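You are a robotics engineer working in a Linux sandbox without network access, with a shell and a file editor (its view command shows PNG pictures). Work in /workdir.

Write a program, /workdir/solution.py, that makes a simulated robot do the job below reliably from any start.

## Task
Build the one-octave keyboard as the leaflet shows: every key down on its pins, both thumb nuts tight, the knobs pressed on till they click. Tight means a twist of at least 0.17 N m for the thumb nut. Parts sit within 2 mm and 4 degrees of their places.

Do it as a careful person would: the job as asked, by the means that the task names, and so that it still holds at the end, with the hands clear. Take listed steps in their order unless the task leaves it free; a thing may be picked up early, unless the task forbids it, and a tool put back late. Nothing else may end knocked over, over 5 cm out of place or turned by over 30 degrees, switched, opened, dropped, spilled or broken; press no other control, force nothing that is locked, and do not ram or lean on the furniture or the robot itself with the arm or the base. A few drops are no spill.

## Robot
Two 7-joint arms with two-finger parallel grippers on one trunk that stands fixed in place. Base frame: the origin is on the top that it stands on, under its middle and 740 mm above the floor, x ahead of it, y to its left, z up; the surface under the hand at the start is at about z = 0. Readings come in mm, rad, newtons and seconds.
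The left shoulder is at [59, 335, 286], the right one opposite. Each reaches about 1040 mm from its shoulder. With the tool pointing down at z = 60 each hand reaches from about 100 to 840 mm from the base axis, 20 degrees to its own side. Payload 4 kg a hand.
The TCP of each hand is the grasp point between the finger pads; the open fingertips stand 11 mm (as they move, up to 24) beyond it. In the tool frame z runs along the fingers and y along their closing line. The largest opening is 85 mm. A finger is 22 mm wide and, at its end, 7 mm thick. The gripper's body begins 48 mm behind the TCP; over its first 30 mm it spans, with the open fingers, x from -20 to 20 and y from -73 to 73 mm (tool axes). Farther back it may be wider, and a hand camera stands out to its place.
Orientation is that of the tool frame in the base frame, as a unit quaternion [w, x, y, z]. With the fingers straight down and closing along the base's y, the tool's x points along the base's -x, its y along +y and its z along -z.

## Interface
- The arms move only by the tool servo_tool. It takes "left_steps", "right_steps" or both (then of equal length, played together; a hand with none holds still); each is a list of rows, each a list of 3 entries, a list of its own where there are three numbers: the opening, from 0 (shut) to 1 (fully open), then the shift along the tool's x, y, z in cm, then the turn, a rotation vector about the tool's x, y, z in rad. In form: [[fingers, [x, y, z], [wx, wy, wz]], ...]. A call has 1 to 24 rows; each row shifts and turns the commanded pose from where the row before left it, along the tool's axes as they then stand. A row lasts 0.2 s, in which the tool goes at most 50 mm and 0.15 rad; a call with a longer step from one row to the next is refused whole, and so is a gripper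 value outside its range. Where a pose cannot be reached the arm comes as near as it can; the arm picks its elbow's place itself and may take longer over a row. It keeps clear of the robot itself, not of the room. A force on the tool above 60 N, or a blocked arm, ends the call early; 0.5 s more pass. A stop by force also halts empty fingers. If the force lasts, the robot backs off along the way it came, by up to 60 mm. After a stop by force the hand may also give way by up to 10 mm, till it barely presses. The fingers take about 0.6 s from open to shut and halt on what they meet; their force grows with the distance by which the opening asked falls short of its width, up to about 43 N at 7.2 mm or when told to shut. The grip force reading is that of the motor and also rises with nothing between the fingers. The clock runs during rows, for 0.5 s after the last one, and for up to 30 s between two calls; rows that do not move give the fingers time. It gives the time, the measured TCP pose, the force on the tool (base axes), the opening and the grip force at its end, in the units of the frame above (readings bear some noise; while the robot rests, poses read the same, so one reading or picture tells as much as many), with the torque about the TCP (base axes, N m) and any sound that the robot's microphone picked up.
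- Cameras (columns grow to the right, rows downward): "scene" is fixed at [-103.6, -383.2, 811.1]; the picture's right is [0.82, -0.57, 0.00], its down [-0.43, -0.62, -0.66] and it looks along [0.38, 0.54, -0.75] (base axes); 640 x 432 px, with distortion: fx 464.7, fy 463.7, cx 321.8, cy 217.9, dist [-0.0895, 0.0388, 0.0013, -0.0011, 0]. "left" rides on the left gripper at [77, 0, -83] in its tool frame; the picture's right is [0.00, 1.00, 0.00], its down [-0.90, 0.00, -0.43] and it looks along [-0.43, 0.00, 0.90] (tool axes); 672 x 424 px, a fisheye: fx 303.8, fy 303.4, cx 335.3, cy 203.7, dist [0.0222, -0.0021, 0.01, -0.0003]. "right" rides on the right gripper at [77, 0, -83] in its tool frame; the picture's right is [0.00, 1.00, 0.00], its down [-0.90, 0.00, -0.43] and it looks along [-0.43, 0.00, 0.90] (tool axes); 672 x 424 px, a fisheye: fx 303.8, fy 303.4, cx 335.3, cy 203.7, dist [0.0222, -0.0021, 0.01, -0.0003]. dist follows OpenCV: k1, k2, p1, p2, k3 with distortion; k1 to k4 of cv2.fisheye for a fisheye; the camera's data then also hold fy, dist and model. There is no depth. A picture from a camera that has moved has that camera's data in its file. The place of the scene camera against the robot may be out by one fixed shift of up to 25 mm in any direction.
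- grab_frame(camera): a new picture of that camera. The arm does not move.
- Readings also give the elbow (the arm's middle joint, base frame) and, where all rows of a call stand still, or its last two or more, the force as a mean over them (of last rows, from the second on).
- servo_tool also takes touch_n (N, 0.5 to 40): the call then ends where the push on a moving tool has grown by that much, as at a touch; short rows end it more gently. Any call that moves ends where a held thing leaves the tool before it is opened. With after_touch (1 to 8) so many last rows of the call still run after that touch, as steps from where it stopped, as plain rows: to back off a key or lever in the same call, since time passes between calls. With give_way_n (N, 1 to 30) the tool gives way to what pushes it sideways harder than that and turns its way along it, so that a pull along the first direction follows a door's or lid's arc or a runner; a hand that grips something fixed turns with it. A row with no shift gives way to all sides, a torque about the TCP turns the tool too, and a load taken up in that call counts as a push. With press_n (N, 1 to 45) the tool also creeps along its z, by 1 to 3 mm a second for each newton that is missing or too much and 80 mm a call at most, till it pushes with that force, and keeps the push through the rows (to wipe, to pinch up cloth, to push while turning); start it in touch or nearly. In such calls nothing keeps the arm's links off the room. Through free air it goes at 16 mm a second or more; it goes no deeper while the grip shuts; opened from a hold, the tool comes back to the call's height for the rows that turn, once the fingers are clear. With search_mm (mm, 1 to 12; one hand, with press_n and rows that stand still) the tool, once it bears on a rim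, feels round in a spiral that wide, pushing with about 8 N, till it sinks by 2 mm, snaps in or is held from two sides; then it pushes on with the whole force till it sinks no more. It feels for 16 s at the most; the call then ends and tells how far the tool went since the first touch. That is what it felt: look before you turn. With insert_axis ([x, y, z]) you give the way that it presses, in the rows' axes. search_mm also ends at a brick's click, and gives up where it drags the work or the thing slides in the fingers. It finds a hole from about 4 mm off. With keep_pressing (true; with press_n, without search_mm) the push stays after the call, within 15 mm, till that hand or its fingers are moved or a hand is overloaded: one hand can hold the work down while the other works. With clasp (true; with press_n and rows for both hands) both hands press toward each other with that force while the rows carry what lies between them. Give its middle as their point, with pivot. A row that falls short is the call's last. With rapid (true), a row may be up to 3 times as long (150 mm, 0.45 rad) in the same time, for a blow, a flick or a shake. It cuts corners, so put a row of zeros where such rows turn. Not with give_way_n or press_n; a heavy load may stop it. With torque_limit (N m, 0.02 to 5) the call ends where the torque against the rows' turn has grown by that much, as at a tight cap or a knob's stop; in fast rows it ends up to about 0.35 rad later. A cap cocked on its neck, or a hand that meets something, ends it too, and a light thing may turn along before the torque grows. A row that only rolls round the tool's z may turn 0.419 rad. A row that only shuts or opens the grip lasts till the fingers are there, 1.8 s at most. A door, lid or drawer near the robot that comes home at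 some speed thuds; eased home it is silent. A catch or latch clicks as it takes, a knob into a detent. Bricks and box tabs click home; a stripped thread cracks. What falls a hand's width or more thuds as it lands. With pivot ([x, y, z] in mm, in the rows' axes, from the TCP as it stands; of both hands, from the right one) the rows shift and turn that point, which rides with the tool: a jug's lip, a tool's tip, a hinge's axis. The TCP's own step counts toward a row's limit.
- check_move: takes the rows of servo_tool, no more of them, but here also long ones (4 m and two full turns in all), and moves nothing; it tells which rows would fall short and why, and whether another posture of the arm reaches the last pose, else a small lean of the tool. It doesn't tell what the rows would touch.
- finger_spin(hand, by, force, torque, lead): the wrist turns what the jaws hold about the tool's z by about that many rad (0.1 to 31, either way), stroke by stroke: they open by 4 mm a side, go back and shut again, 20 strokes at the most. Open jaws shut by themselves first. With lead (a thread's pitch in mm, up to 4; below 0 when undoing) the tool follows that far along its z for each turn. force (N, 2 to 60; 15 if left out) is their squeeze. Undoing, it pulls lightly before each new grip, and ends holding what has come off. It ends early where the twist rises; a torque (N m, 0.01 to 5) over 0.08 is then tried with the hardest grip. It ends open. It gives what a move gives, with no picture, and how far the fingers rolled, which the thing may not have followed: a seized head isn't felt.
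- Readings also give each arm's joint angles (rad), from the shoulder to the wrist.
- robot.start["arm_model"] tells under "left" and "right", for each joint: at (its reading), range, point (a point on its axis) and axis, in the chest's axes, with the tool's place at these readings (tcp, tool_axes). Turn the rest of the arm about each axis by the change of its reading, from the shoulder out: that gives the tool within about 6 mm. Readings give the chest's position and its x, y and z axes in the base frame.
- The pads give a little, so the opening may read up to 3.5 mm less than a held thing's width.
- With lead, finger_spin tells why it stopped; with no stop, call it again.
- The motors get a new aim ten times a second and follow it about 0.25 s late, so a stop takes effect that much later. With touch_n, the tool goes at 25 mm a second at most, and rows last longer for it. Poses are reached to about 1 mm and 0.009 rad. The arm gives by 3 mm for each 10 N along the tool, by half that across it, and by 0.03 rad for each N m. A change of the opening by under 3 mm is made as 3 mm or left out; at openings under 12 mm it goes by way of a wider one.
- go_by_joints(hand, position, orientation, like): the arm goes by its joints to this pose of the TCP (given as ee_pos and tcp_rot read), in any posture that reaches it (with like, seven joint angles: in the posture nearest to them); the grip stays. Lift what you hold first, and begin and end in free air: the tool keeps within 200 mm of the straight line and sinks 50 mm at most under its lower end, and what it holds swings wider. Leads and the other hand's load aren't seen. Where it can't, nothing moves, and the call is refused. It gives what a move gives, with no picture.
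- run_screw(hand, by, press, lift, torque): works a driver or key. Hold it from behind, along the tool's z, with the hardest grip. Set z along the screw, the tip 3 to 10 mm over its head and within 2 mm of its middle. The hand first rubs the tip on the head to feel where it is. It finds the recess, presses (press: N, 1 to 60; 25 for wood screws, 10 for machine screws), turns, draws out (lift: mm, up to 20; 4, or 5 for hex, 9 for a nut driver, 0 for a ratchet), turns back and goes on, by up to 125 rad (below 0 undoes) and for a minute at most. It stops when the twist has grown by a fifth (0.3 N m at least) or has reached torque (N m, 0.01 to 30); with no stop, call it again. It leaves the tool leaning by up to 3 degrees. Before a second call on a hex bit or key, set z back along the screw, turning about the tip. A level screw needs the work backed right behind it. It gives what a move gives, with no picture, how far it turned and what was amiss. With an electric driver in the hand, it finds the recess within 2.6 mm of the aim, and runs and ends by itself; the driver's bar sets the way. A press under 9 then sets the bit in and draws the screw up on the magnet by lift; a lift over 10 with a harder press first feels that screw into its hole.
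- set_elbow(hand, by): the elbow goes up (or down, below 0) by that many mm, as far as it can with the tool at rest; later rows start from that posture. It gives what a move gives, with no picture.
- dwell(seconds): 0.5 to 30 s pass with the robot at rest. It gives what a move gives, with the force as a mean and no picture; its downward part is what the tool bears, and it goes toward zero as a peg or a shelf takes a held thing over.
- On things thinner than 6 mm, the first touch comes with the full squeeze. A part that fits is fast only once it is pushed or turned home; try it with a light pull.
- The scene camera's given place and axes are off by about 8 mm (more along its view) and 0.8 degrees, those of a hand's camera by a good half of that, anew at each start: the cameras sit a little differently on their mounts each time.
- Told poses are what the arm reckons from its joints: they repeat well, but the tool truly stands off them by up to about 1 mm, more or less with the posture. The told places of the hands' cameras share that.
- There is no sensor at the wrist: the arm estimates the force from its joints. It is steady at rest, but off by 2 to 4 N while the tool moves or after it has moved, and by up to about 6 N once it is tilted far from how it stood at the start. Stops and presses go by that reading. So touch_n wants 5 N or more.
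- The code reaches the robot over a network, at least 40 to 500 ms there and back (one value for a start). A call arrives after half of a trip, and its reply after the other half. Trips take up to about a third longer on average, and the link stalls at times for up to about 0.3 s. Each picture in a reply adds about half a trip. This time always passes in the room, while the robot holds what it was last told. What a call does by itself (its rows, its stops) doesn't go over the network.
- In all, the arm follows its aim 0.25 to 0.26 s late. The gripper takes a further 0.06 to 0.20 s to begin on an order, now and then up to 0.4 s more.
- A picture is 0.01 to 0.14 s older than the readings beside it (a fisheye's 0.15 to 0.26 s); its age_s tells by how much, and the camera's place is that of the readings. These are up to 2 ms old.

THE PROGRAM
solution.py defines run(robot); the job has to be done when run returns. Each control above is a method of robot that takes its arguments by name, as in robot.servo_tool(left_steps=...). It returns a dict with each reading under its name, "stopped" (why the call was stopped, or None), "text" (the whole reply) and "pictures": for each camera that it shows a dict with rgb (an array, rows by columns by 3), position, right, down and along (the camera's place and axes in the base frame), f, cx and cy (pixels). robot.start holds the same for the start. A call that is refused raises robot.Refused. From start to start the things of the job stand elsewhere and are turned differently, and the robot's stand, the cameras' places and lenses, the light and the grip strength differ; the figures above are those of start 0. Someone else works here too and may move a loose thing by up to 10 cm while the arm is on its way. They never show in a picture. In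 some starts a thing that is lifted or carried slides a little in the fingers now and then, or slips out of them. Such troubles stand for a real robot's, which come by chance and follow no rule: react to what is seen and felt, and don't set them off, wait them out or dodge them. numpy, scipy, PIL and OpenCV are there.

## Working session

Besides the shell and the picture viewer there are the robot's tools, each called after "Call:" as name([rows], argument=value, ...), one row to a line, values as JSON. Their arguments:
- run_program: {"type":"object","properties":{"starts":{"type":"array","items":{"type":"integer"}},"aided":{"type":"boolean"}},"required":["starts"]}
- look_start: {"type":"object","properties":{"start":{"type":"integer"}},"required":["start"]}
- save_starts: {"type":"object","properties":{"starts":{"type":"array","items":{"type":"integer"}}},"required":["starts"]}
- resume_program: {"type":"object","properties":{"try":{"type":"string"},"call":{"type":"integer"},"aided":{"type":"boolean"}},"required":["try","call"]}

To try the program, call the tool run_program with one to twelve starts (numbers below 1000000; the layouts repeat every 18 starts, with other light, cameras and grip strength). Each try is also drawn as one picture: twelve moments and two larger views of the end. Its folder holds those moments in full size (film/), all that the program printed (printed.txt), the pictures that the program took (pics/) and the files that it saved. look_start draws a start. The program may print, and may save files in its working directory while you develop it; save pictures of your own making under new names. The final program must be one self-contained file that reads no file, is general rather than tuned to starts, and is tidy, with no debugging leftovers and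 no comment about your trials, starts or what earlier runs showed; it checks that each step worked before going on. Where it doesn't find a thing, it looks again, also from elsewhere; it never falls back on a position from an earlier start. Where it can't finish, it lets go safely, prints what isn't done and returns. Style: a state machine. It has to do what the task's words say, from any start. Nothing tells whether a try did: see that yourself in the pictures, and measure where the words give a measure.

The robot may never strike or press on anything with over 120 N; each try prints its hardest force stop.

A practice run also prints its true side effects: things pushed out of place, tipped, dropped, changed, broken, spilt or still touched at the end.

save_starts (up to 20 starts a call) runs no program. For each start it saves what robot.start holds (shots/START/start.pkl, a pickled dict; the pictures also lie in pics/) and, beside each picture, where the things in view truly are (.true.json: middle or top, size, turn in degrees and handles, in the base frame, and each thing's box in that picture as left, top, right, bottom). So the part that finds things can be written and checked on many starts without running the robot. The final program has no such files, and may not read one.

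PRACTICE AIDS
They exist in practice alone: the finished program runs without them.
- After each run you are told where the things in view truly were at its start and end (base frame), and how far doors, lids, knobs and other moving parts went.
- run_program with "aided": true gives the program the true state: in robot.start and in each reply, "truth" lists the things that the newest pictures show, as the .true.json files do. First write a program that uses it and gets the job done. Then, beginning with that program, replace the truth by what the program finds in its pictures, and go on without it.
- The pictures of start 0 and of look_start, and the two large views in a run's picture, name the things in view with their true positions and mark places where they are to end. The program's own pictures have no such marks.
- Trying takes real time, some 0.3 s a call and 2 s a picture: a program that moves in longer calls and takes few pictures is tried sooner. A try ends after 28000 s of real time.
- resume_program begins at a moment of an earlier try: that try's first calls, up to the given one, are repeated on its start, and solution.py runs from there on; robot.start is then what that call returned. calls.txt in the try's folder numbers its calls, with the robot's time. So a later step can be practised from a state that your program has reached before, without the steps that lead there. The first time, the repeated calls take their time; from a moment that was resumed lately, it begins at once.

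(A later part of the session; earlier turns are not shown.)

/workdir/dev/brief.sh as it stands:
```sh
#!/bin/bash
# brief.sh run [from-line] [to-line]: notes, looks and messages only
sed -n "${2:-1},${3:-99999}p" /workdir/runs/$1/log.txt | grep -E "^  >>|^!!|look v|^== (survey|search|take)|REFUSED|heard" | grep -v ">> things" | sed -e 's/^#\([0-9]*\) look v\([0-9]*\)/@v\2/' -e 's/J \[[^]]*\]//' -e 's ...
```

Call:
run_program(starts=[2,3,17,0,15,29,20,22], aided=true)

```text
start 2: the program ran to its end; ended at 2325 s after 1271 calls; force stops 1, the hardest at 69 N; side effects: none; picture: runs/017_start2/film.png
truly, at the start (base frame, mm): keyboard case middle [212.0, -410.0, 30.0], turned 94.0 degrees; white piano key middle [378.0, -482.0, 8.0], turned -164.0 degrees; white piano key middle [311.0, -250.0, 8.0], turned -74.0 degrees; white piano key middle [144.0, -161.0, 8.0], turned 120.0 degrees; white piano key middle [332.0, -718.0, 8.0], turned -113.0 degrees; white piano key middle [303.0, -592.0, 8.0], turned -89.0 degrees; white piano key middle [304.0, -189.0, 8.0], turned -91.0 degrees; white piano key middle [143.0, -683.0, 8.0], turned 175.0 degrees; white piano key middle [375.0, -60.0, 8.0], turned -5.0 degrees; black piano key middle [374.0, -347.0, 14.0], turned -69.0 degrees; black piano key middle [448.0, -234.0, 14.0], turned -80.0 degrees; black piano key middle [439.0, -151.0, 14.0], turned -86.0 degrees; black piano key middle [501.0, -43.0, 14.0], turned -170.0 degrees; black piano key middle [451.0, -117.0, 14.0], turned -93.0 degrees; top panel middle [482.0, -406.0, 16.0], turned -92.0 degrees; thumb nut middle [610.0, -719.0, 7.0], turned 116.0 degrees
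truly, at the end (base frame, mm): keyboard case middle [330.0, -97.0, 30.0], turned 38.0 degrees; white piano key middle [277.0, -162.0, 25.0], turned 38.0 degrees; white piano key middle [369.0, -90.0, 25.0], turned 38.0 degrees; white piano key middle [314.0, -133.0, 25.0], turned 38.0 degrees; white piano key middle [332.0, -118.0, 25.0], turned 38.0 degrees; white piano key middle [295.0, -147.0, 25.0], turned 38.0 degrees; white piano key middle [351.0, -104.0, 25.0], turned 38.0 degrees; white piano key middle [388.0, -75.0, 25.0], turned 38.0 degrees; white piano key middle [406.0, -61.0, 25.0], turned 38.0 degrees; black piano key middle [346.0, -78.0, 31.0], turned 38.0 degrees; black piano key middle [327.0, -93.0, 31.0], turned 38.0 degrees; black piano key middle [290.0, -122.0, 31.0], turned 38.0 degrees; black piano key middle [364.0, -64.0, 31.0], turned 38.0 degrees; black piano key middle [271.0, -136.0, 31.0], turned 38.0 degrees; top panel middle [297.0, -54.0, 41.0], turned 38.0 degrees; thumb nut middle [215.0, -106.0, 54.0], turned 58.0 degrees
white key C: no longer where it was
white key E: it slipped from the fingers
white key G: set down, to be gripped anew
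black key G#: set down, to be gripped anew
left thumb nut: does not sit right
left thumb nut: cannot be seen over its place
left thumb nut: it slipped from the fingers
left thumb nut: does not go on its pins
left thumb nut: set down, to be gripped anew
left thumb nut: does not go on its pins
left thumb nut: set down, to be gripped anew
left thumb nut: does not go on its pins
left thumb nut: set down, to be gripped anew
left thumb nut: does not go on its pins
left thumb nut: set down, to be gripped anew
left thumb nut: does not go on its pins
left thumb nut: set down, to be gripped anew
left thumb nut: does not go on its pins
left thumb nut: set down, to be gripped anew
left thumb nut: does not go on its pins
left thumb nut: set down, to be gripped anew
Not done: left thumb nut, right thumb nut, pitch knob, tone knob, level knob

start 3: the program ran to its end; ended at 1341 s after 699 calls; force stops 0; side effects: none; picture: runs/017_start3/film.png
truly, at the start (base frame, mm): keyboard case middle [213.0, 114.0, 30.0], turned 5.0 degrees; white piano key middle [322.0, -126.0, 8.0], turned -94.0 degrees; white piano key middle [184.0, 351.0, 8.0], turned 162.0 degrees; white piano key middle [440.0, 463.0, 8.0], turned 54.0 degrees; white piano key middle [133.0, -221.0, 8.0], turned -110.0 degrees; white piano key middle [300.0, -13.0, 8.0], turned -89.0 degrees; white piano key middle [299.0, 305.0, 8.0], turned -94.0 degrees; white piano key middle [323.0, -205.0, 8.0], turned -67.0 degrees; white piano key middle [369.0, 255.0, 8.0], turned -85.0 degrees; black piano key middle [384.0, 62.0, 14.0], turned 3.0 degrees; black piano key middle [289.0, 397.0, 14.0], turned 120.0 degrees; black piano key middle [479.0, 245.0, 14.0], turned -37.0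 degrees; black piano key middle [427.0, 322.0, 14.0], turned -102.0 degrees; black piano key middle [489.0, 389.0, 14.0], turned -92.0 degrees; top panel middle [480.0, 80.0, 16.0], turned -90.0 degrees; thumb nut middle [437.0, -321.0, 7.0], turned 46.0 degrees
truly, at the end (base frame, mm): keyboard case middle [214.0, 115.0, 30.0], turned 5.0 degrees; white piano key middle [133.0, 91.0, 25.0], turned 5.0 degrees; white piano key middle [250.0, 100.0, 25.0], turned 5.0 degrees; white piano key middle [274.0, 102.0, 25.0], turned 5.0 degrees; white piano key middle [203.0, 96.0, 25.0], turned 5.0 degrees; white piano key middle [157.0, 93.0, 25.0], turned 5.0 degrees; white piano key middle [226.0, 98.0, 25.0], turned 5.0 degrees; white piano key middle [180.0, 95.0, 25.0], turned 5.0 degrees; white piano key middle [297.0, 104.0, 25.0], turned 5.0 degrees; black piano key middle [143.0, 114.0, 31.0], turned 5.0 degrees; black piano key middle [213.0, 121.0, 31.0], turned 5.0 degrees; black piano key middle [166.0, 117.0, 31.0], turned 5.0 degrees; black piano key middle [260.0, 124.0, 31.0], turned 5.0 degrees; black piano key middle [236.0, 123.0, 31.0], turned 5.0 degrees; top panel middle [208.0, 170.0, 41.0], turned 5.0 degrees; thumb nut middle [113.0, 171.0, 54.0], turned 30.0 degrees
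white key F: set down, to be gripped anew
white key A: set down, to be gripped anew

start 17: the program ran to its end; ended at 1406 s after 648 calls; force stops 0; side effects: none; picture: runs/017_start17/film.png
truly, at the start (base frame, mm): keyboard case middle [271.0, -17.0, 30.0], turned -6.0 degrees; white piano key middle [243.0, -234.0, 8.0], turned -87.0 degrees; white piano key middle [216.0, 123.0, 8.0], turned -81.0 degrees; white piano key middle [276.0, 290.0, 8.0], turned -97.0 degrees; white piano key middle [326.0, -324.0, 8.0], turned -88.0 degrees; white piano key middle [211.0, -176.0, 8.0], turned -84.0 degrees; white piano key middle [132.0, 223.0, 8.0], turned 99.0 degrees; white piano key middle [342.0, -281.0, 8.0], turned -89.0 degrees; white piano key middle [321.0, 194.0, 8.0], turned -102.0 degrees; black piano key middle [447.0, 160.0, 14.0], turned -95.0 degrees; black piano key middle [614.0, 250.0, 14.0], turned 177.0 degrees; black piano key middle [515.0, 260.0, 14.0], turned -81.0 degrees; black piano key middle [447.0, 349.0, 14.0], turned -126.0 degrees; black piano key middle [396.0, 264.0, 14.0], turned -114.0 degrees; top panel middle [481.0, -16.0, 16.0], turned -87.0 degrees; thumb nut middle [484.0, -209.0, 7.0], turned 50.0 degrees
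truly, at the end (base frame, mm): keyboard case middle [271.0, -16.0, 30.0], turned -6.0 degrees; white piano key middle [188.0, -26.0, 25.0], turned -6.0 degrees; white piano key middle [281.0, -35.0, 25.0], turned -6.0 degrees; white piano key middle [235.0, -31.0, 25.0], turned -6.0 degrees; white piano key middle [258.0, -32.0, 25.0], turned -6.0 degrees; white piano key middle [211.0, -28.0, 25.0], turned -6.0 degrees; white piano key middle [304.0, -38.0, 25.0], turned -6.0 degrees; white piano key middle [328.0, -40.0, 25.0], turned -6.0 degrees; white piano key middle [351.0, -43.0, 25.0], turned -6.0 degrees; black piano key middle [225.0, -7.0, 31.0], turned -6.0 degrees; black piano key middle [272.0, -11.0, 31.0], turned -6.0 degrees; black piano key middle [295.0, -13.0, 31.0], turned -6.0 degrees; black piano key middle [319.0, -16.0, 31.0], turned -6.0 degrees; black piano key middle [202.0, -3.0, 31.0], turned -6.0 degrees; top panel middle [277.0, 39.0, 41.0], turned -6.0 degrees; thumb nut middle [183.0, 57.0, 54.0], turned 16.0 degrees
white key A: set down, to be gripped anew

start 0: the program ran to its end; ended at 625 s after 364 calls; force stops 0; side effects: none; picture: runs/017_start0/film.png
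truly, at the start (base frame, mm): keyboard case middle [330.0, 80.0, 30.0], turned -90.0 degrees; white piano key middle [313.0, -132.0, 8.0], turned -95.0 degrees; white piano key middle [148.0, 150.0, 8.0], turned 83.0 degrees; white piano key middle [252.0, 407.0, 8.0], turned -103.0 degrees; white piano key middle [340.0, -255.0, 8.0], turned -88.0 degrees; white piano key middle [191.0, -133.0, 8.0], turned 8.0 degrees; white piano key middle [268.0, 335.0, 8.0], turned -95.0 degrees; white piano key middle [337.0, -195.0, 8.0], turned -87.0 degrees; white piano key middle [197.0, 259.0, 8.0], turned -117.0 degrees; black piano key middle [539.0, 406.0, 14.0], turned 96.0 degrees; black piano key middle [347.0, 256.0, 14.0], turned -118.0 degrees; black piano key middle [473.0, 219.0, 14.0], turned -109.0 degrees; black piano key middle [451.0, 325.0, 14.0], turned -102.0 degrees; black piano key middle [397.0, 460.0, 14.0], turned -166.0 degrees; top panel middle [468.0, 55.0, 16.0], turned -94.0 degrees; thumb nut middle [436.0, -260.0, 7.0], turned 3.0 degrees
truly, at the end (base frame, mm): keyboard case middle [330.0, 80.0, 30.0], turned -90.0 degrees; white piano key middle [315.0, -48.0, 8.0], turned -90.0 degrees; white piano key middle [148.0, 150.0, 8.0], turned 83.0 degrees; white piano key middle [252.0, 407.0, 8.0], turned -103.0 degrees; white piano key middle [312.0, 162.0, 25.0], turned -90.0 degrees; white piano key middle [312.0, 139.0, 25.0], turned -90.0 degrees; white piano key middle [268.0, 335.0, 8.0], turned -95.0 degrees; white piano key middle [312.0, 115.0, 25.0], turned -90.0 degrees; white piano key middle [197.0, 259.0, 8.0], turned -117.0 degrees; black piano key middle [539.0, 406.0, 14.0], turned 96.0 degrees; black piano key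 middle [347.0, 256.0, 14.0], turned -118.0 degrees; black piano key middle [473.0, 219.0, 14.0], turned -109.0 degrees; black piano key middle [451.0, 325.0, 14.0], turned -102.0 degrees; black piano key middle [397.0, 460.0, 14.0], turned -166.0 degrees; top panel middle [468.0, 55.0, 16.0], turned -94.0 degrees; thumb nut middle [436.0, -260.0, 7.0], turned 3.0 degrees
white key C: it slipped from the fingers
white key C: set down, to be gripped anew
white key E: it slipped from the fingers
white key F: something is in the way of the fingers
white key F: something is in the way of the fingers
white key F: something is in the way of the fingers
white key F: something is in the way of the fingers
white key F: something is in the way of the fingers
white key F: something is in the way of the fingers
white key F: something is in the way of the fingers
white key F: something is in the way of the fingers
white key F: something is in the way of the fingers
white key F: something is in the way of the fingers
white key F: something is in the way of the fingers
white key F: something is in the way of the fingers
white key F: something is in the way of the fingers
white key F: something is in the way of the fingers
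white key F: something is in the way of the fingers
white key F: something is in the way of the fingers
white key F: something is in the way of the fingers
Not done: white key F, white key G, white key A, white key B, white key C', black key C#, black key D#, black key F#, black key G#, black key A#, panel, left thumb nut, right thumb nut, pitch knob, tone knob, level knob

start 15: the program ran to its end; ended at 2066 s after 1046 calls; force stops 10, the hardest at 84 N; side effects: none; picture: runs/017_start15/film.png
truly, at the start (base frame, mm): keyboard case middle [343.0, -12.0, 30.0], turned -89.0 degrees; white piano key middle [640.0, -283.0, 8.0], turned 62.0 degrees; white piano key middle [282.0, 134.0, 8.0], turned -91.0 degrees; white piano key middle [235.0, 281.0, 8.0], turned -89.0 degrees; white piano key middle [346.0, -341.0, 8.0], turned -105.0 degrees; white piano key middle [91.0, -159.0, 8.0], turned -45.0 degrees; white piano key middle [311.0, 233.0, 8.0], turned -97.0 degrees; white piano key middle [328.0, -272.0, 8.0], turned -90.0 degrees; white piano key middle [325.0, 178.0, 8.0], turned -91.0 degrees; black piano key middle [479.0, 151.0, 14.0], turned -8.0 degrees; black piano key middle [550.0, 290.0, 14.0], turned 12.0 degrees; black piano key middle [456.0, 236.0, 14.0], turned -63.0 degrees; black piano key middle [457.0, 336.0, 14.0], turned -69.0 degrees; black piano key middle [370.0, 337.0, 14.0], turned -8.0 degrees; top panel middle [480.0, -20.0, 16.0], turned -90.0 degrees; thumb nut middle [435.0, -252.0, 7.0], turned 124.0 degrees
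truly, at the end (base frame, mm): keyboard case middle [342.0, -12.0, 30.0], turned -90.0 degrees; white piano key middle [324.0, 0.0, 25.0], turned -90.0 degrees; white piano key middle [324.0, 47.0, 25.0], turned -90.0 degrees; white piano key middle [324.0, -71.0, 25.0], turned -90.0 degrees; white piano key middle [324.0, 70.0, 25.0], turned -90.0 degrees; white piano key middle [325.0, -24.0, 25.0], turned -90.0 degrees; white piano key middle [324.0, -47.0, 25.0], turned -90.0 degrees; white piano key middle [324.0, 23.0, 25.0], turned -90.0 degrees; white piano key middle [324.0, -94.0, 25.0], turned -90.0 degrees; black piano key middle [347.0, -59.0, 31.0], turned -90.0 degrees; black piano key middle [348.0, -36.0, 31.0], turned -90.0 degrees; black piano key middle [347.0, 59.0, 31.0], turned -90.0 degrees; black piano key middle [348.0, -12.0, 31.0], turned -90.0 degrees; black piano key middle [348.0, 35.0, 31.0], turned -90.0 degrees; top panel middle [397.0, -11.0, 41.0], turned -90.0 degrees; thumb nut middle [406.0, 84.0, 54.0], turned 151.0 degrees
white key C: set down, to be gripped anew
white key G: it slipped from the fingers
white key A: set down, to be gripped anew
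black key C#: it slipped from the fingers
black key A#: set down, to be gripped anew
panel: it slipped from the fingers
left thumb nut: it slipped from the fingers
left thumb nut: does not sit right
left thumb nut: cannot be seen over its place
left thumb nut: it slipped from the fingers
left thumb nut: cannot be seen over its place
left thumb nut: it slipped from the fingers
left thumb nut: cannot be seen over its place
left thumb nut: it slipped from the fingers
left thumb nut: cannot be seen over its place
left thumb nut: it slipped from the fingers
left thumb nut: cannot be seen over its place
left thumb nut: it slipped from the fingers
left thumb nut: does not sit right
tone knob: it slipped from the fingers

start 29: the program ran to its end; ended at 3321 s after 1749 calls; force stops 0; side effects: none; picture: runs/017_start29/film.png
truly, at the start (base frame, mm): keyboard case middle [254.0, -57.0, 30.0], turned -1.0 degrees; white piano key middle [326.0, -221.0, 8.0], turned -96.0 degrees; white piano key middle [307.0, 130.0, 8.0], turned -89.0 degrees; white piano key middle [198.0, 244.0, 8.0], turned 88.0 degrees; white piano key middle [312.0, -342.0, 8.0], turned -99.0 degrees; white piano key middle [308.0, -176.0, 8.0], turned -90.0 degrees; white piano key middle [384.0, 289.0, 8.0], turned 93.0 degrees; white piano key middle [356.0, -281.0, 8.0], turned -96.0 degrees; white piano key middle [309.0, 187.0, 8.0], turned -90.0 degrees; black piano key middle [469.0, 175.0, 14.0], turned -94.0 degrees; black piano key middle [183.0, 112.0, 14.0], turned 42.0 degrees; black piano key middle [341.0, 237.0, 14.0], turned -72.0 degrees; black piano key middle [588.0, 228.0, 14.0], turned 43.0 degrees; black piano key middle [416.0, 82.0,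 14.0], turned -17.0 degrees; top panel middle [480.0, -20.0, 16.0], turned -90.0 degrees; thumb nut middle [285.0, 67.0, 7.0], turned 45.0 degrees
truly, at the end (base frame, mm): keyboard case middle [254.0, -56.0, 30.0], turned -1.0 degrees; white piano key middle [171.0, -74.0, 25.0], turned -1.0 degrees; white piano key middle [195.0, -73.0, 25.0], turned -1.0 degrees; white piano key middle [312.0, -75.0, 25.0], turned -1.0 degrees; white piano key middle [242.0, -74.0, 25.0], turned -1.0 degrees; white piano key middle [289.0, -74.0, 25.0], turned 0.0 degrees; white piano key middle [265.0, -74.0, 25.0], turned -1.0 degrees; white piano key middle [218.0, -74.0, 25.0], turned -1.0 degrees; white piano key middle [335.0, -75.0, 25.0], turned -1.0 degrees; black piano key middle [277.0, -51.0, 31.0], turned -1.0 degrees; black piano key middle [254.0, -51.0, 31.0], turned -1.0 degrees; black piano key middle [206.0, -50.0, 31.0], turned -1.0 degrees; black piano key middle [301.0, -51.0, 31.0], turned -1.0 degrees; black piano key middle [183.0, -50.0, 31.0], turned -1.0 degrees; top panel middle [254.0, -1.0, 41.0], turned -1.0 degrees; thumb nut middle [159.0, 9.0, 54.0], turned -67.0 degrees
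white key D: no longer where it was
white key D: it slipped from the fingers
white key D: set down, to be gripped anew
white key F: it slipped from the fingers
white key G: not as it was seen before
white key G: no longer where it was
white key G: it slipped from the fingers
white key G: no longer where it was
white key G: set down, to be gripped anew
white key G: set down, to be gripped anew
white key B: it slipped from the fingers
white key B: set down, to be gripped anew
white key B: the fingers did not get it
white key B: no longer where it was
white key B: set down, to be gripped anew
white key B: set down, to be gripped anew
black key D#: it slipped from the fingers
black key D#: set down, to be gripped anew
black key F#: it slipped from the fingers
black key A#: set down, to be gripped anew
black key A#: not as it was seen before
left thumb nut: it slipped from the fingers
right thumb nut: it slipped from the fingers
right thumb nut: set down, to be gripped anew
right thumb nut: out of reach
right thumb nut: out of reach
right thumb nut: out of reach
right thumb nut: out of reach
right thumb nut: out of reach
right thumb nut: out of reach
right thumb nut: out of reach
right thumb nut: out of reach
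right thumb nut: out of reach
right thumb nut: out of reach
right thumb nut: not to be seen
right thumb nut: set down, to be gripped anew
level knob: it slipped from the fingers

start 20: the program ran to its end; ended at 1115 s after 623 calls; force stops 0; side effects: none; picture: runs/017_start20/film.png
truly, at the start (base frame, mm): keyboard case middle [212.0, -410.0, 30.0], turned 94.0 degrees; white piano key middle [378.0, -482.0, 8.0], turned -164.0 degrees; white piano key middle [311.0, -250.0, 8.0], turned -74.0 degrees; white piano key middle [144.0, -161.0, 8.0], turned 120.0 degrees; white piano key middle [332.0, -718.0, 8.0], turned -113.0 degrees; white piano key middle [303.0, -592.0, 8.0], turned -89.0 degrees; white piano key middle [304.0, -189.0, 8.0], turned -91.0 degrees; white piano key middle [143.0, -683.0, 8.0], turned 175.0 degrees; white piano key middle [375.0, -60.0, 8.0], turned -5.0 degrees; black piano key middle [374.0, -347.0, 14.0], turned -69.0 degrees; black piano key middle [448.0, -234.0, 14.0], turned -80.0 degrees; black piano key middle [439.0, -151.0, 14.0], turned -86.0 degrees; black piano key middle [501.0, -43.0, 14.0], turned -170.0 degrees; black piano key middle [451.0, -117.0, 14.0], turned -93.0 degrees; top panel middle [482.0, -406.0, 16.0], turned -92.0 degrees; thumb nut middle [610.0, -719.0, 7.0], turned 116.0 degrees
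truly, at the end (base frame, mm): keyboard case middle [212.0, -410.0, 30.0], turned 94.0 degrees; white piano key middle [236.0, -490.0, 25.0], turned 94.0 degrees; white piano key middle [311.0, -250.0, 8.0], turned -74.0 degrees; white piano key middle [233.0, -444.0, 25.0], turned 94.0 degrees; white piano key middle [136.0, -150.0, 64.0], turned 46.0 degrees; white piano key middle [235.0, -467.0, 25.0], turned 94.0 degrees; white piano key middle [304.0, -189.0, 8.0], turned -91.0 degrees; white piano key middle [143.0, -683.0, 8.0], turned 175.0 degrees; white piano key middle [375.0, -60.0, 8.0], turned -5.0 degrees; black piano key middle [374.0, -347.0, 14.0], turned -69.0 degrees; black piano key middle [448.0, -234.0, 14.0], turned -80.0 degrees; black piano key middle [439.0, -151.0, 14.0], turned -86.0 degrees; black piano key middle [451.0, -117.0, 14.0], turned -93.0 degrees; top panel middle [482.0, -406.0, 16.0], turned -92.0 degrees; thumb nut middle [610.0, -719.0, 7.0], turned 116.0 degrees; thumb nut middle [362.0, -643.0, 7.0], turned -78.0 degrees
white key C: it slipped from the fingers
white key C: set down, to be gripped anew
white key C: set down, to be gripped anew
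white key F: it slipped from the fingers
white key F: set down, to be gripped anew
white key F: out of reach
white key F: out of reach
white key F: not to be seen
white key F: not to be seen
white key F: no longer where it was
white key F: not to be seen
white key F: something is in the way of the fingers
white key F: something is in the way of the fingers
white key F: something is in the way of the fingers
white key F: something is in the way of the fingers
white key F: something is in the way of the fingers
white key F: something is in the way of the fingers
white key F: something is in the way of the fingers
white key F: something is in the way of the fingers
white key F: something is in the way of the fingers
Not done: white key F, white key G, white key A, white key B, white key C', black key C#, black key D#, black key F#, black key G#, black key A#, panel, left thumb nut, right thumb nut, pitch knob, tone knob, level knob

start 22: the program ran to its end; ended at 1490 s after 806 calls; force stops 0; side effects: none; picture: runs/017_start22/film.png
truly, at the start (base frame, mm): keyboard case middle [332.0, -23.0, 30.0], turned -87.0 degrees; white piano key middle [337.0, -192.0, 8.0], turned -80.0 degrees; white piano key middle [271.0, 123.0, 8.0], turned 91.0 degrees; white piano key middle [306.0, 289.0, 8.0], turned -90.0 degrees; white piano key middle [231.0, -333.0, 8.0], turned -82.0 degrees; white piano key middle [169.0, 45.0, 8.0], turned -171.0 degrees; white piano key middle [313.0, 235.0, 8.0], turned -90.0 degrees; white piano key middle [320.0, -272.0, 8.0], turned -79.0 degrees; white piano key middle [247.0, 183.0, 8.0], turned -86.0 degrees; black piano key middle [554.0, 267.0, 14.0], turned 100.0 degrees; black piano key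 middle [470.0, 219.0, 14.0], turned -76.0 degrees; black piano key middle [135.0, 231.0, 14.0], turned -35.0 degrees; black piano key middle [488.0, 341.0, 14.0], turned 130.0 degrees; black piano key middle [383.0, 365.0, 14.0], turned -18.0 degrees; top panel middle [478.0, -7.0, 16.0], turned -86.0 degrees; thumb nut middle [472.0, -356.0, 7.0], turned 71.0 degrees
truly, at the end (base frame, mm): keyboard case middle [332.0, -23.0, 30.0], turned -87.0 degrees; white piano key middle [310.0, 58.0, 25.0], turned -87.0 degrees; white piano key middle [316.0, -60.0, 25.0], turned -87.0 degrees; white piano key middle [318.0, -83.0, 25.0], turned -87.0 degrees; white piano key middle [314.0, -13.0, 25.0], turned -87.0 degrees; white piano key middle [315.0, -36.0, 25.0], turned -87.0 degrees; white piano key middle [312.0, 34.0, 25.0], turned -87.0 degrees; white piano key middle [313.0, 11.0, 25.0], turned -87.0 degrees; white piano key middle [319.0, -107.0, 25.0], turned -87.0 degrees; black piano key middle [339.0, -47.0, 31.0], turned -87.0 degrees; black piano key middle [334.0, 47.0, 31.0], turned -87.0 degrees; black piano key middle [340.0, -70.0, 31.0], turned -87.0 degrees; black piano key middle [338.0, -23.0, 31.0], turned -87.0 degrees; black piano key middle [335.0, 24.0, 31.0], turned -87.0 degrees; top panel middle [387.0, -20.0, 41.0], turned -87.0 degrees; thumb nut middle [401.0, -116.0, 54.0], turned 86.0 degrees
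white key C: the fingers did not get it
white key E: it slipped from the fingers
white key F: it slipped from the fingers
black key F#: it slipped from the fingers
black key A#: it slipped from the fingers
black key A#: set down, to be gripped anew
right thumb nut: it slipped from the fingers
pitch knob: it slipped from the fingers
```

```bash
cd /workdir; n=$(grep -n "== shift_case" runs/017_start2/log.txt | head -1 | cut -d: -f1); sed -n "$n,+14p" runs/017_start2/log.txt | sed -e 's/ J \[[^]]*\]//' | cut -c1-250; W=200 dev/brief.sh 017_start2 $n | sed -e 's/@v[0-9]* //g' | grep -v "^==" | head -60 | cut -c1-190
```

```text
== shift_case (13 done) real 1275 cpu 100
#526 l 24 rows  t=810.0 [255.0, 359.7, 332.2] F [0.0, 0.6, -1.0] gap 40.0/0 
#527 l 13 rows  t=813.1 [182.0, 646.3, 302.9] F [-0.4, 1.7, -1.6] gap 40.0/0 
  >> shift [ 336.24 -326.9    -0.91] yaw 93.7 up [-0.    0.01  1.  ] right <case [ 211.51 -410.21   -0.07] yaw 93.7 up [-0.    0.01  1.  ] m1.00> grip [-27.  66.  60.] lean [ 0.  -0.5] open 43 rel 0 cost 5.54
#530 r 8 rows  t=815.5 [149.6, -467.4, 108.4] F [-1.0, 1.2, 1.4] gap 42.8/0 
#531 r 2 rows  t=816.5 [148.2, -453.2, 82.1] F [-0.2, 0.7, 0.9] gap 42.8/0 
#532 r 2 rows  t=817.5 [148.1, -453.3, 82.1] F [-0.1, 1.1, 0.1] gap 42.8/0 
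#533 r 2 rows {'touch_n': 9} t=819.2 [148.1, -441.2, 60.4] F [-1.2, 1.4, 1.3] gap 42.8/0 
#534 r 2 rows {'touch_n': 9} t=820.3 [147.4, -441.8, 60.5] F [-1.2, 0.2, 1.0] gap 42.8/0 
#535 r 2 rows {'touch_n': 9} t=821.3 [147.7, -441.1, 60.4] F [-1.5, 0.9, 1.4] gap 42.8/0 
#536 r 1 rows  t=822.7 [147.6, -441.2, 60.4] F [-2.2, 1.7, 1.3] gap 34.7/39 
#537 r 5 rows {'touch_n': 25} t=829.5 [270.2, -359.0, 59.6] F [-5.9, -2.9, 2.0] gap 34.7/39 
#538 r 1 rows  t=831.1 [270.3, -359.0, 59.6] F [-1.1, 1.3, 2.0] gap 39.6/0 
#539 r 3 rows  t=832.2 [273.5, -384.2, 109.2] F [-1.0, 1.1, 0.5] gap 39.6/0 
== survey (13 done) real 1362 cpu 105
 >> shift [ 336.24 -326.9 -0.91] yaw 93.7 up [-0. 0.01 1. ] right <case [ 211.51 -410.21 -0.07] yaw 93.7 up [-0. 0.01 1. ] m1.00> grip [-27. 66. 60.] lean [ 0. -0.5] open 43 rel 0 cost 5.54
 >> chosen panel right <panel [ 481.24 -406.7 16.7 ] yaw -92.2 up [0. 0. 1.] m0.59> grip [-21. 0. 23.] lean [ 0. -0.25] open 66 rel 0 cost 38.41
 >> seen <panel [ 480.48 -405.95 16.95] yaw -92.1 up [0. 0. 1.] m0.76> [-0.71 -0.8 0.25 -0.03 0.29 2.9 ]
 >> held [ 0.25 -0.02 -0.42 0.85 -1.96 -0.91] 0.84 0.73
 >> case [-0.32 -0.48 0.15 -0.04 -0.04 -9.44] 0.83 618
 >> inserted 1.22 [ 0.51 -0.47 -0.13 1.28 -5.97 -6.52] [-0.7 0.7 2. ]
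 >> pressed 9 0.42 [-0.7 1. 1.4] 
 >> checked [-0.42 -0.45 0.28 -1.29 -4.55 -1.84] 0.54
 >> chosen left thumb nut right <thumb nut [ 609.72 -719.71 -0.33] yaw 0.0 up [ 0. -0. 1.] m0.35> grip [ 0. 0. 28.] lean [0. 0.] open 38 rel 0 cost 0.72
 >> seen <thumb nut [ 609.56 -718.78 -0.22] yaw 0.1 up [ 0. -0. 1.] m0.69> [-0.16 0.93 0.11 -0.01 -0.04 0.42]
 >> held [ 0.16 -0. -0.13 0.02 -0.31 -0. ] 0.89 0.50
 >> case [-0.25 -0.32 0.39 0.21 -0.41 1.07] 0.73 984
 >> inserted 6.48 [-0.13 -0.2 0. 0.35 1.51 7.37] [-0.3 1.4 2.2]
 >> pressed 9 -0.28 [0.1 0.6 3. ] 
 >> checked [-0.03 -0.23 -0.15 0.01 -0. -0.02] 0.01
!! left thumb nut: does not sit right
 >> checked [-0.5 -0.21 -0.07 0.01 -0.02 0.02] 0.09
 >> searched <thumb nut [ 272.8 -426.86 46.98] yaw -103.5 up [ 0.02 -0.02 1. ] m0.57> 0 True
 >> chosen left thumb nut right <thumb nut [ 272.8 -426.86 46.98] yaw -103.5 up [ 0.02 -0.02 1. ] m0.57> grip [ 0. 0. 28.] lean [ 0.02 -0.02] open 38 rel 0 cost 1.41
 >> held [ 0.01 1.43 -0.69 0.16 0.03 -0. ] 0.62 0.34
 >> case [-0.44 0.26 0.01 -0.09 -0.28 15.74] 0.24 323
!! left thumb nut: cannot be seen over its place
!! left thumb nut: it slipped from the fingers
 >> searched <thumb nut [ 403.27 -423.03 69.52] yaw 117.4 up [0.48 0.7 0.54] m0.15> 1 True
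 >> case found again [330.65 -97.02 -0.66] yaw 38.2 up [ 0. -0. 1.] [0.03, 0.77, 0.22, 0.24]
 >> chosen left thumb nut right <thumb nut [ 361.15 -643.2 -0.38] yaw 0.0 up [-0. 0. 1.] m0.62> grip [ 0. 0. 28.] lean [-0. 0.] open 38 rel 0 cost 0.03
 >> seen <thumb nut [ 361.45 -641.9 -0.46] yaw 0.0 up [0. 0. 1.] m0.63> [ 0.3 1.3 -0.08 0.01 -0.03 0.44]
 >> held [ 0.06 -0.28 0.42 -0.52 0.12 -0. ] 0.69 0.35
 >> case [-0.64 -0.88 0.21 -0.17 0.04 -7.09] 0.72 435
 >> inserted 14.86 [-0.14 -0.26 0. -4.15 -1.54 1.5 ] [-0.7 0.1 0.1]
 >> held [ 0.05 -0.27 0.43 -0.65 0.12 -0. ] 0.75 0.39
 >> case [-0.3 -0.08 -0.1 -0.01 0.12 -0.41] 0.74 437
 >> inserted 14.45 [-2.49 -0.08 0.01 -6.14 0.37 -8.89] [-2.2 4.3 5.9]
 >> held [ 0.12 -0.35 0.44 -0.36 0.15 -0. ] 0.66 0.33
 >> case [-0.16 -0.22 0.02 -0.09 0.16 -1.15] 0.73 421
 >> inserted 14.23 [ 2.25 -0.1 -0.01 3.56 -2.02 -14.05] [-0.9 -4.4 8.9]
 >> held [ 0.05 -0.22 0.57 -0.66 0.1 -0. ] 0.73 0.36
 >> case [ 0.05 -0.13 0.32 -0.28 0. -1.27] 0.73 413
 >> inserted 14.16 [ 2.15 -0.43 -0.01 3.45 -0.13 -9.33] [-0.5 -6.1 12. ]
!! left thumb nut: does not go on its pins
!! left thumb nut: set down, to be gripped anew
 >> chosen left thumb nut right <thumb nut [ 350.7 -411.62 -0.46] yaw 0.1 up [0. 0. 1.] m0.62> grip [ 0. 0. 28.] lean [-0. -0.] open 38 rel 0 cost 0.02
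 >> seen <thumb nut [ 350.32 -410.89 -0.16] yaw 0.1 up [-0. 0. 1.] m0.69> [-0.38 0.73 0.3 -0.03 0.01 0.42]
 >> held [-0.09 0.04 -0.06 -0.43 -0.16 0. ] 0.78 0.42
 >> case [-0.16 0.95 0.12 0.17 0.13 0.68] 0.62 443
 >> inserted 14.28 [-0.46 0.17 0. -1.62 -0.29 3.34] [-2. 0.1 0.4]
 >> held [-0.02 0.04 -0.02 -0.14 -0.08 -0. ] 0.71 0.36
 >> case [0.31 0.31 0.04 0.21 0.1 2.04] 0.67 474
 >> inserted 13.96 [ -1.99 0.69 0. -3.79 -0.24 -10.59] [-2.2 -3.6 9. ]
 >> held [ 0.01 0.01 0.15 -0.11 -0.07 0. ] 0.84 0.47
 >> case [ 0.14 -0.1 0.2 0.33 0.02 0.08] 0.65 453
 >> inserted 13.91 [ -2.99 0.37 0.01 -4.14 -2.02 -10.51] [-3.1 -3.1 8.5]
 >> held [ 0.01 0.12 0.11 -0.17 -0.05 -0. ] 0.85 0.45
 >> case [ 0.23 0.1 -0.07 0.12 0.05 0.84] 0.66 468
 >> inserted 13.83 [-1.24 0.25 0. -3.96 2.16 -9.66] [ 0.8 -4.1 11.6]
!! left thumb nut: does not go on its pins
!! left thumb nut: set down, to be gripped anew
 >> chosen left thumb nut right <thumb nut [ 351.48 -409.12 0.06] yaw 0.1 up [0. 0. 1.] m0.57> grip [ 0. 0. 28.] lean [-0. -0.] open 38 rel 0 cost 0.02
 >> seen <thumb nut [ 350.97 -408.36 0.18] yaw 0.0 up [-0. -0. 1.] m0.64> [-0.51 0.76 0.12 -0.07 0.02 -0.68]
 >> held [-0.02 0.01 -0.21 -0.52 -0.2 -0. ] 0.81 0.53
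```

View /workdir/runs/017_start2/film.png

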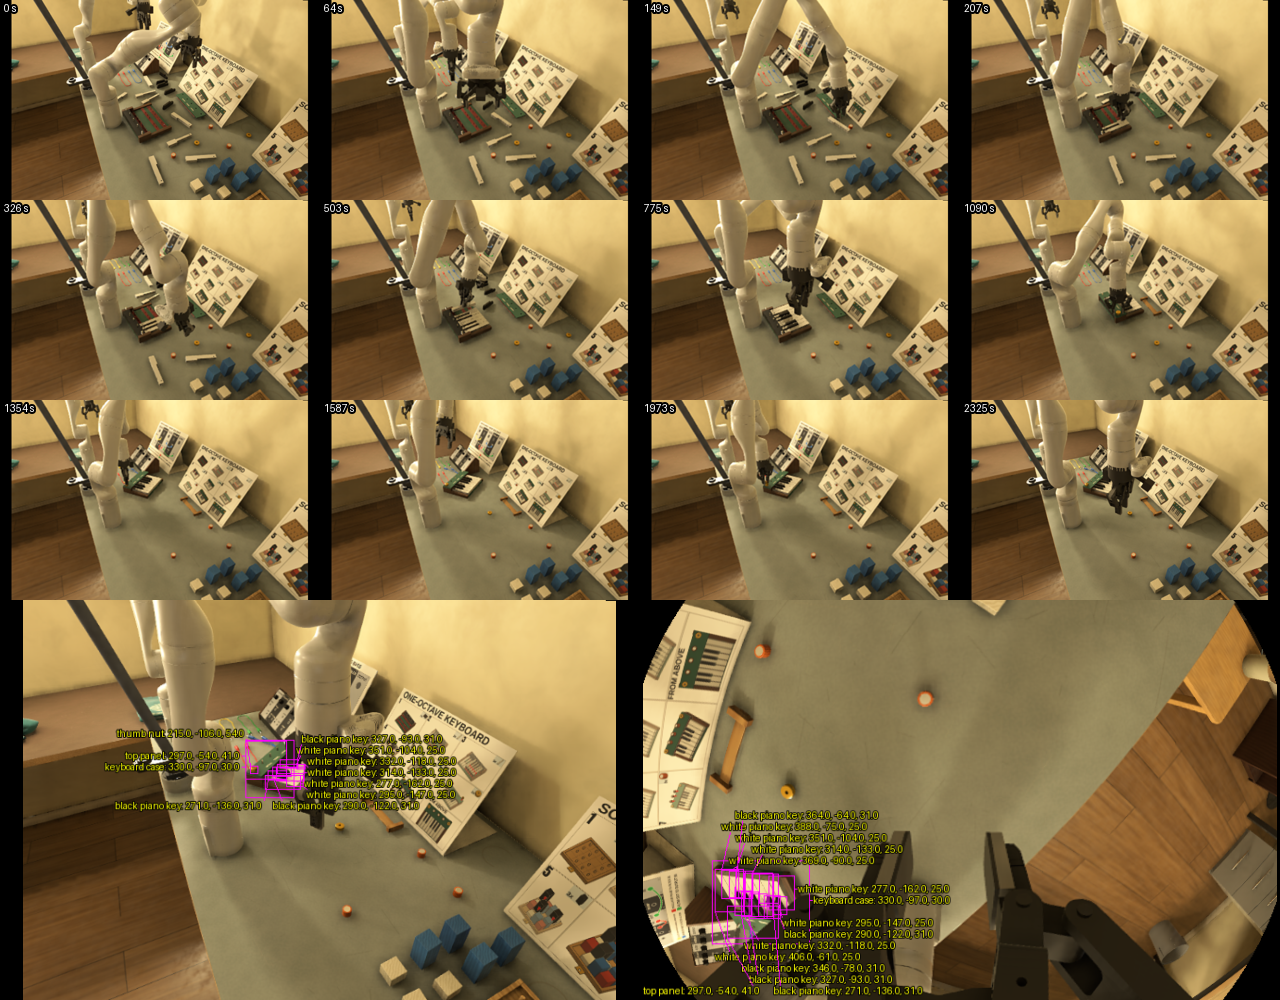

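```bash
cd /workdir && for r in 2 15; do n=$(grep -n "== tighten" runs/017_start$r/log.txt | head -1 | cut -d: -f1); sed -n "$((n-3)),+24p" runs/017_start$r/log.txt | sed -e 's/ J \[[^]]*\]//' -e "s/{'by.*lead': 1.0}//" | grep -v "^==" | cut -c1-330; echo; done
```

```text
#623 r 2 rows {'touch_n': 9} t=951.9 [276.5, -428.7, 91.8] F [-1.2, -0.2, 0.5] gap 22.3/38 
#624 r 7 rows {'touch_n': 9} t=953.6 [276.1, -427.9, 81.9] F [-0.3, 1.4, 2.2] gap 22.0/38 ["stopped in row 6 (right hand): the force on the tool changed by as much as was asked; the commanded pose now lies on the row's line, as far along as the tool got"]
  >> inserted 6.48 [-0.13 -0.2   0.    0.35  1.51  7.37] [-0.3  1.4  2.2]
#625 r finger_spin  t=1018.9 [274.9, -427.1, 78.8] F [-0.5, 0.6, 1.6] gap 34.4/0 ['fingers rolled: 17.628', 'strokes: 6']
#626 r finger_spin  t=1090.2 [273.5, -427.5, 75.6] F [0.0, 0.1, 0.3] gap 34.4/0 ['fingers rolled: 15.708', 'strokes: 6']
#627 r 2 rows  t=1091.1 [273.6, -427.3, 76.6] F [-0.3, 0.6, -0.1] gap 34.4/0 
#628 r finger_spin  t=1128.6 [273.8, -426.6, 75.0] F [0.6, 0.3, 0.0] gap 34.4/0 ['fingers rolled: 4.608', 'strokes: 4', 'stopped: the twist at the wrist rose to the torque asked for']
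#629 r 2 rows  t=1129.5 [273.9, -426.7, 76.0] F [-0.4, 0.3, 0.1] gap 34.4/0 
#630 r finger_spin  t=1140.8 [274.2, -426.6, 75.7] F [-0.9, 0.5, 0.6] gap 34.4/0 ['fingers rolled: 0.017', 'strokes: 2', 'stopped: the twist at the wrist rose to the torque asked for']
#631 r 1 rows  t=1141.6 [273.8, -426.6, 100.3] F [-1.1, -0.9, 0.2] gap 34.4/0 
#632 r 1 rows  t=1142.7 [274.5, -426.3, 100.5] F [-0.6, -0.7, -0.1] gap 0.0/29 
#633 r 2 rows  t=1143.7 [275.3, -428.5, 94.2] F [-0.5, 0.4, 0.3] gap 0.0/29 
#634 r 10 rows {'touch_n': 9} t=1145.4 [276.1, -428.4, 85.0] F [0.1, 0.6, 3.0] gap 0.0/28 ["stopped in row 6 (right hand): the force on the tool changed by as much as was asked; the commanded pose now lies on the row's line, as far along as the tool got"]
  >> pressed 9 -0.28 [0.1 0.6 3. ] 
#635 r 1 rows  t=1146.2 [276.6, -427.6, 94.6] F [-0.7, 1.2, -1.5] gap 0.0/29 
#636 r 1 rows  t=1147.0 [276.2, -427.6, 128.8] F [-0.9, 0.8, -0.9] gap 0.0/29 
#637 r 5 rows  t=1148.9 [276.3, -427.5, 129.3] F [-0.9, 1.0, 1.3] gap 40.0/0 
#638 look v081
  >> checked [-0.03 -0.23 -0.15  0.01 -0.   -0.02] 0.01
!! left thumb nut: does not sit right
#640 r 3 rows  t=1150.2 [276.4, -428.0, 159.9] F [-0.9, 0.3, 0.1] gap 40.0/0 

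#634 r 2 rows {'touch_n': 9} t=1007.9 [407.4, 82.6, 89.4] F [-0.2, -0.2, -0.1] gap 24.0/24 
#635 r 7 rows {'touch_n': 9} t=1010.0 [407.8, 82.2, 79.5] F [0.2, 0.7, 2.0] gap 24.0/25 ["stopped in row 7 (right hand): the force on the tool changed by as much as was asked; the commanded pose now lies on the row's line, as far along as the tool got"]
  >> inserted 5.83 [ 0.53 -0.05 -0.06 -1.88 -1.6   0.76] [0.2 0.7 2. ]
#636 r finger_spin  t=1070.8 [408.0, 83.4, 81.8] F [0.9, 0.8, -0.5] gap 36.8/0 ['fingers rolled: 14.312', 'strokes: 6']
#637 r finger_spin  t=1127.8 [408.5, 80.5, 87.0] F [0.9, 0.6, 0.0] gap 0.0/20 ['fingers rolled: 9.425', 'strokes: 4', 'stopped: the grip shut on nothing']
#638 r 1 rows  t=1128.7 [408.6, 80.3, 129.4] F [1.4, 1.3, 0.3] gap 0.0/20 
#639 r 5 rows  t=1130.9 [408.9, 80.4, 128.8] F [1.1, 1.6, 0.3] gap 40.0/0 
!! left thumb nut: does not sit right
#641 r 23 rows  t=1136.4 [184.8, -647.3, 301.1] F [1.1, 0.5, -0.7] gap 40.0/0 
#643 l 3 rows  t=1137.9 [181.1, 645.7, 301.5] F [2.1, 0.2, -1.5] gap 0.0/15 
#645 l 24 rows  t=1143.7 [290.7, 381.3, 246.3] F [0.7, 0.8, -2.4] gap 85.2/0 
#646 l 24 rows  t=1149.2 [412.4, 87.0, 148.7] F [2.6, 1.6, -2.4] gap 85.2/0 
#647 look v080
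#649 l 14 rows  t=1153.3 [402.0, 94.2, 117.6] F [1.7, 0.0, -2.0] gap 85.2/0 
#650 look v081
#652 l 14 rows  t=1157.2 [395.7, 79.8, 146.6] F [0.9, 1.1, -2.6] gap 85.2/0 
#653 look v082
  >> searched <thumb nut [403.62  86.64  49.18] yaw 43.9 up [-0.    0.01  1.  ] m0.66> 0 True
  >> chosen left thumb nut left <thumb nut [403.62  86.64  49.18] yaw 43.9 up [-0.    0.01  1.  ] m0.66> grip [ 0.  0. 28.] lean [ 0.01 -0.01] open 38 rel 0 cost 0.00
#656 l 15 rows  t=1166.3 [405.4, 86.2, 131.8] F [1.4, 0.9, -1.6] gap 37.6/0 
```

```bash
cd /workdir && sed -n '/^def match_edges/,$p' src/b_vision.py; cat src/d_calib.py; for f in runs/01[457]_start*/log.txt; do awk '/== tighten/{t=1} t&&/>> case \[/{print $0; t=0}' $f; done | sed 's/.*\[//' | awk '{printf "%s %s %s %s | ", $1,$2,$6,$7} END{print ""}'
```

```text
def match_edges(view, shape, pose, reach, others=()):
    points, along, index = shape.outline(pose.inv()(view.camera.p))
    world = pose(points)
    pixels = view.project(world)
    keep = view.inside(pixels)
    if not shape.of_hand:
        keep &= ~view.behind_hand(world)
    for other, place in others:
        back = place.inv()
        keep &= ~blocked(back(world), back(view.camera.p), other.blocks, -0.8)
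    points, along, index, pixels = points[keep], along[keep], index[keep], pixels[keep]
    if len(points) == 0:
        return Edges(view, points, pixels, pixels, np.zeros(0), index)
    normals = unit(view.project(pose(points + 0.1 * along)) - pixels)[:, ::-1] * (-1, 1)
    offset, strength = find_edges(view, pixels, normals, shape.edges[index, 14], reach)
    trust = np.clip((strength - 2.5) / 5, 0, 1)
    return Edges(view, points, normals, pixels + normals * offset[:, None], trust, index)


@dataclass
class Fit:
    pose: Pose
    support: float      # share of the edge points in view that lie on an edge of the picture
    count: int          # how many do


def adjust(terms, sigma, reaches, start=None):
    """Finds the unknowns (zero, give or take sigma) that put the shapes' edges on those in the pictures.

    Each term is a view, a shape, a function from the unknowns to the shape's pose, and what may hide it.
    """
    sigma = np.array(sigma, float)
    x = np.zeros(len(sigma)) if start is None else start / sigma
    eye = np.eye(len(sigma))
    for reach in reaches:
        matches = [(match_edges(view, shape, place(x * sigma), reach, others), place)
                   for view, shape, place, others in terms]

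        def misses(at):
            return np.concatenate([match.misses(place(at * sigma)) for match, place in matches])
        base = misses(x)
        trust = np.concatenate([match.trust for match, _ in matches])
        jacobian = np.array([(misses(x + 1e-3 * probe) - base) * 1e3 for probe in eye]).T
        step = np.zeros(len(sigma))
        for scale in np.geomspace(0.6, 0.25, 6) * reach:
            weight = trust / (1 + ((base + jacobian @ step) / scale) ** 2) ** 2 / max(1.0, 0.3 * reach) ** 2
            step = -np.linalg.solve(jacobian.T @ (jacobian * weight[:, None]) + eye, jacobian.T @ (weight * base) + x)
        x = x + step
    good = trust * (abs(base + jacobian @ step) < 0.9)
    return x * sigma, good.sum() / max(len(good), 1), int(good.sum())


def fit_shape(views, shape, guess, sigma, reaches=(8, 5, 3, 2), others=(), start=None):
    """Moves a shape from a guess (good to sigma, own axes) until it matches the pictures."""
    terms = [(view, shape, guess.nudged, others) for view in views]
    twist, support, count = adjust(terms, sigma, reaches, None if start is None else guess.twist_to(start))
    return Fit(guess.nudged(twist), support, count)


def scan_shape(views, shape, guess, sigma, others=(), tries=800):
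    """Of many poses around a guess, the one whose edges fall on the most contrast."""
    twists = np.random.default_rng(0).normal(size=(tries, 6)) * sigma
    turns = guess.R @ Rotation.from_rotvec(twists[:, 3:]).as_matrix()
    score = np.zeros(tries)
    for view in views:
        match = match_edges(view, shape, guess, 2, others)
        if len(match.points):
            pixels = view.project(match.points @ turns.transpose(0, 2, 1) + guess(twists[:, None, :3]))
            one, other = (view.sample(pixels + way * match.normals, view.tones) for way in (-1.5, 1.5))
            score += np.minimum(norm((one - other)[..., :3]), 0.3).sum(1)
    return guess.nudged(twists[score.argmax()])


def agreement(views, shape, pose, others=()):
    """The share of a shape's edges that show in the pictures. Its ends count as much as its sides."""
    matches = [match_edges(view, shape, pose, 2, others) for view in views]
    shown = np.concatenate([match.trust * (abs(match.misses(pose)) < 0.9) for match in matches])
    lengthwise = np.concatenate([abs(shape.edges[match.index, 4]) > 0.7 for match in matches])
    return np.mean([shown[group].sum() / (group.sum() + 4) for group in (lengthwise, ~lengthwise)])


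def merit(views, shape, pose, others=()):
    """The same, beyond what chance gives at that spot."""
    beside = [pose.nudged(vec(x, y, 0, 0, 0, 0)) for x in (-5, 5) for y in (-5, 5)]
    return agreement(views, shape, pose, others) - np.mean([agreement(views, shape, place, others) for place in beside])


def calibrate(views, case):
    """The camera's true place on its hand, and the case's pose, from views of the case and of the open pads."""
    sigma = np.r_[6, 6, 1, 0.004, 0.004, 0.04, 4, 4, 4, 0.008, 0.008, 0.008,
                  np.tile((0.3, 0.3, 0.3, 0.001, 0.001, 0.001), len(views))]
    mount = views[0].tool.inv() @ views[0].camera
    x = np.zeros(len(sigma))

    def case_term(i, view):
        return view, CASE, lambda at: (view.camera @ mount.nudged(at[6:12] + at[12 + 6 * i:18 + 6 * i]).inv()
                                       @ view.tool.inv() @ case.nudged(at[:6])), ()
    for i, view in enumerate(views):
        fits = [fit_shape([view], CASE, case, (10, 10, 6, 0.015, 0.015, 0.05), (16, 12, 9, 6, 4, 3),
                          start=case.shifted((dx, dy, 0))) for dx in (-9, 0, 9) for dy in (-9, 0, 9)]
        seen = max(fits, key=lambda fit: fit.support).pose
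        x[12 + 6 * i:18 + 6 * i] = view.camera.twist_to(case @ seen.inv() @ view.camera)
    terms = [case_term(i, view) for i, view in enumerate(views)]
    x, _, _ = adjust(terms, sigma, (3, 3, 3), x)
    terms += [(view, PADS, lambda at, view=view: view.camera @ mount.nudged(at[6:12]).inv(), ()) for view in views]
    x, support, _ = adjust(terms, sigma, (5, 3, 2, 2), x)
    return mount.nudged(x[6:12]), case.nudged(x[:6]), support
-0.06 0.37 8.17] 0.80 | 0.58 0.14 -1.23] 0.73 | -0.34 1.61 -1.89] 0.80 | 0.38 0.12 3.69] 0.65 | -1. 1.16 1.32] 0.78 | 1.08 -0.53 -5.64] 0.74 | -0.64 -0.33 3.41] 0.68 | 0.1 0.75 0.04] 0.69 | -0.83 0.6 1.52] 0.76 | 0.53 0.48 -0.55] 0.77 | -0.13 0.78 -0.35] 0.84 | -0.06 -0.73 1.5 ] | 0.4 -0.15 -1.56] 0.76 | 0.34 0.23 -4.89] 0.78 | -0.24 0.8 0.33] 0.79 | 0.22 0.4 -1.22] 0.66 | -0.63 0.39 2.42] 0.73 | 0.45 0.25 1.45] 0.82 | -1.95 0.14 1.39] 0.85 | 0.4 0.24 -1.28] 0.78 | 0.06 -0.24 -1.22] 0.82 | 0.19 0.06 1.34] 0.75 | -0.03 -0.55 -10.75] 0.37 | 1.07 0.23 4.58] 0.41 | -2.16 -0.27 -14.67] 0.73 | 0. -0.79 -2.62] 0.81 | -1.25 1.03 6.23] 0.78 | 0.31 0.42 -2.7 ] | -0.44 0.26 15.74] 0.24 | 0.45 0.26 -2.51] 0.73 | -0.5 0.19 -1.52] 0.77 | -0.21 1.12 0.02] 0.64 | 0.11 0.34 -1.31] 0.70 | -0.01 0.2 -0.43] 0.73 | 
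```

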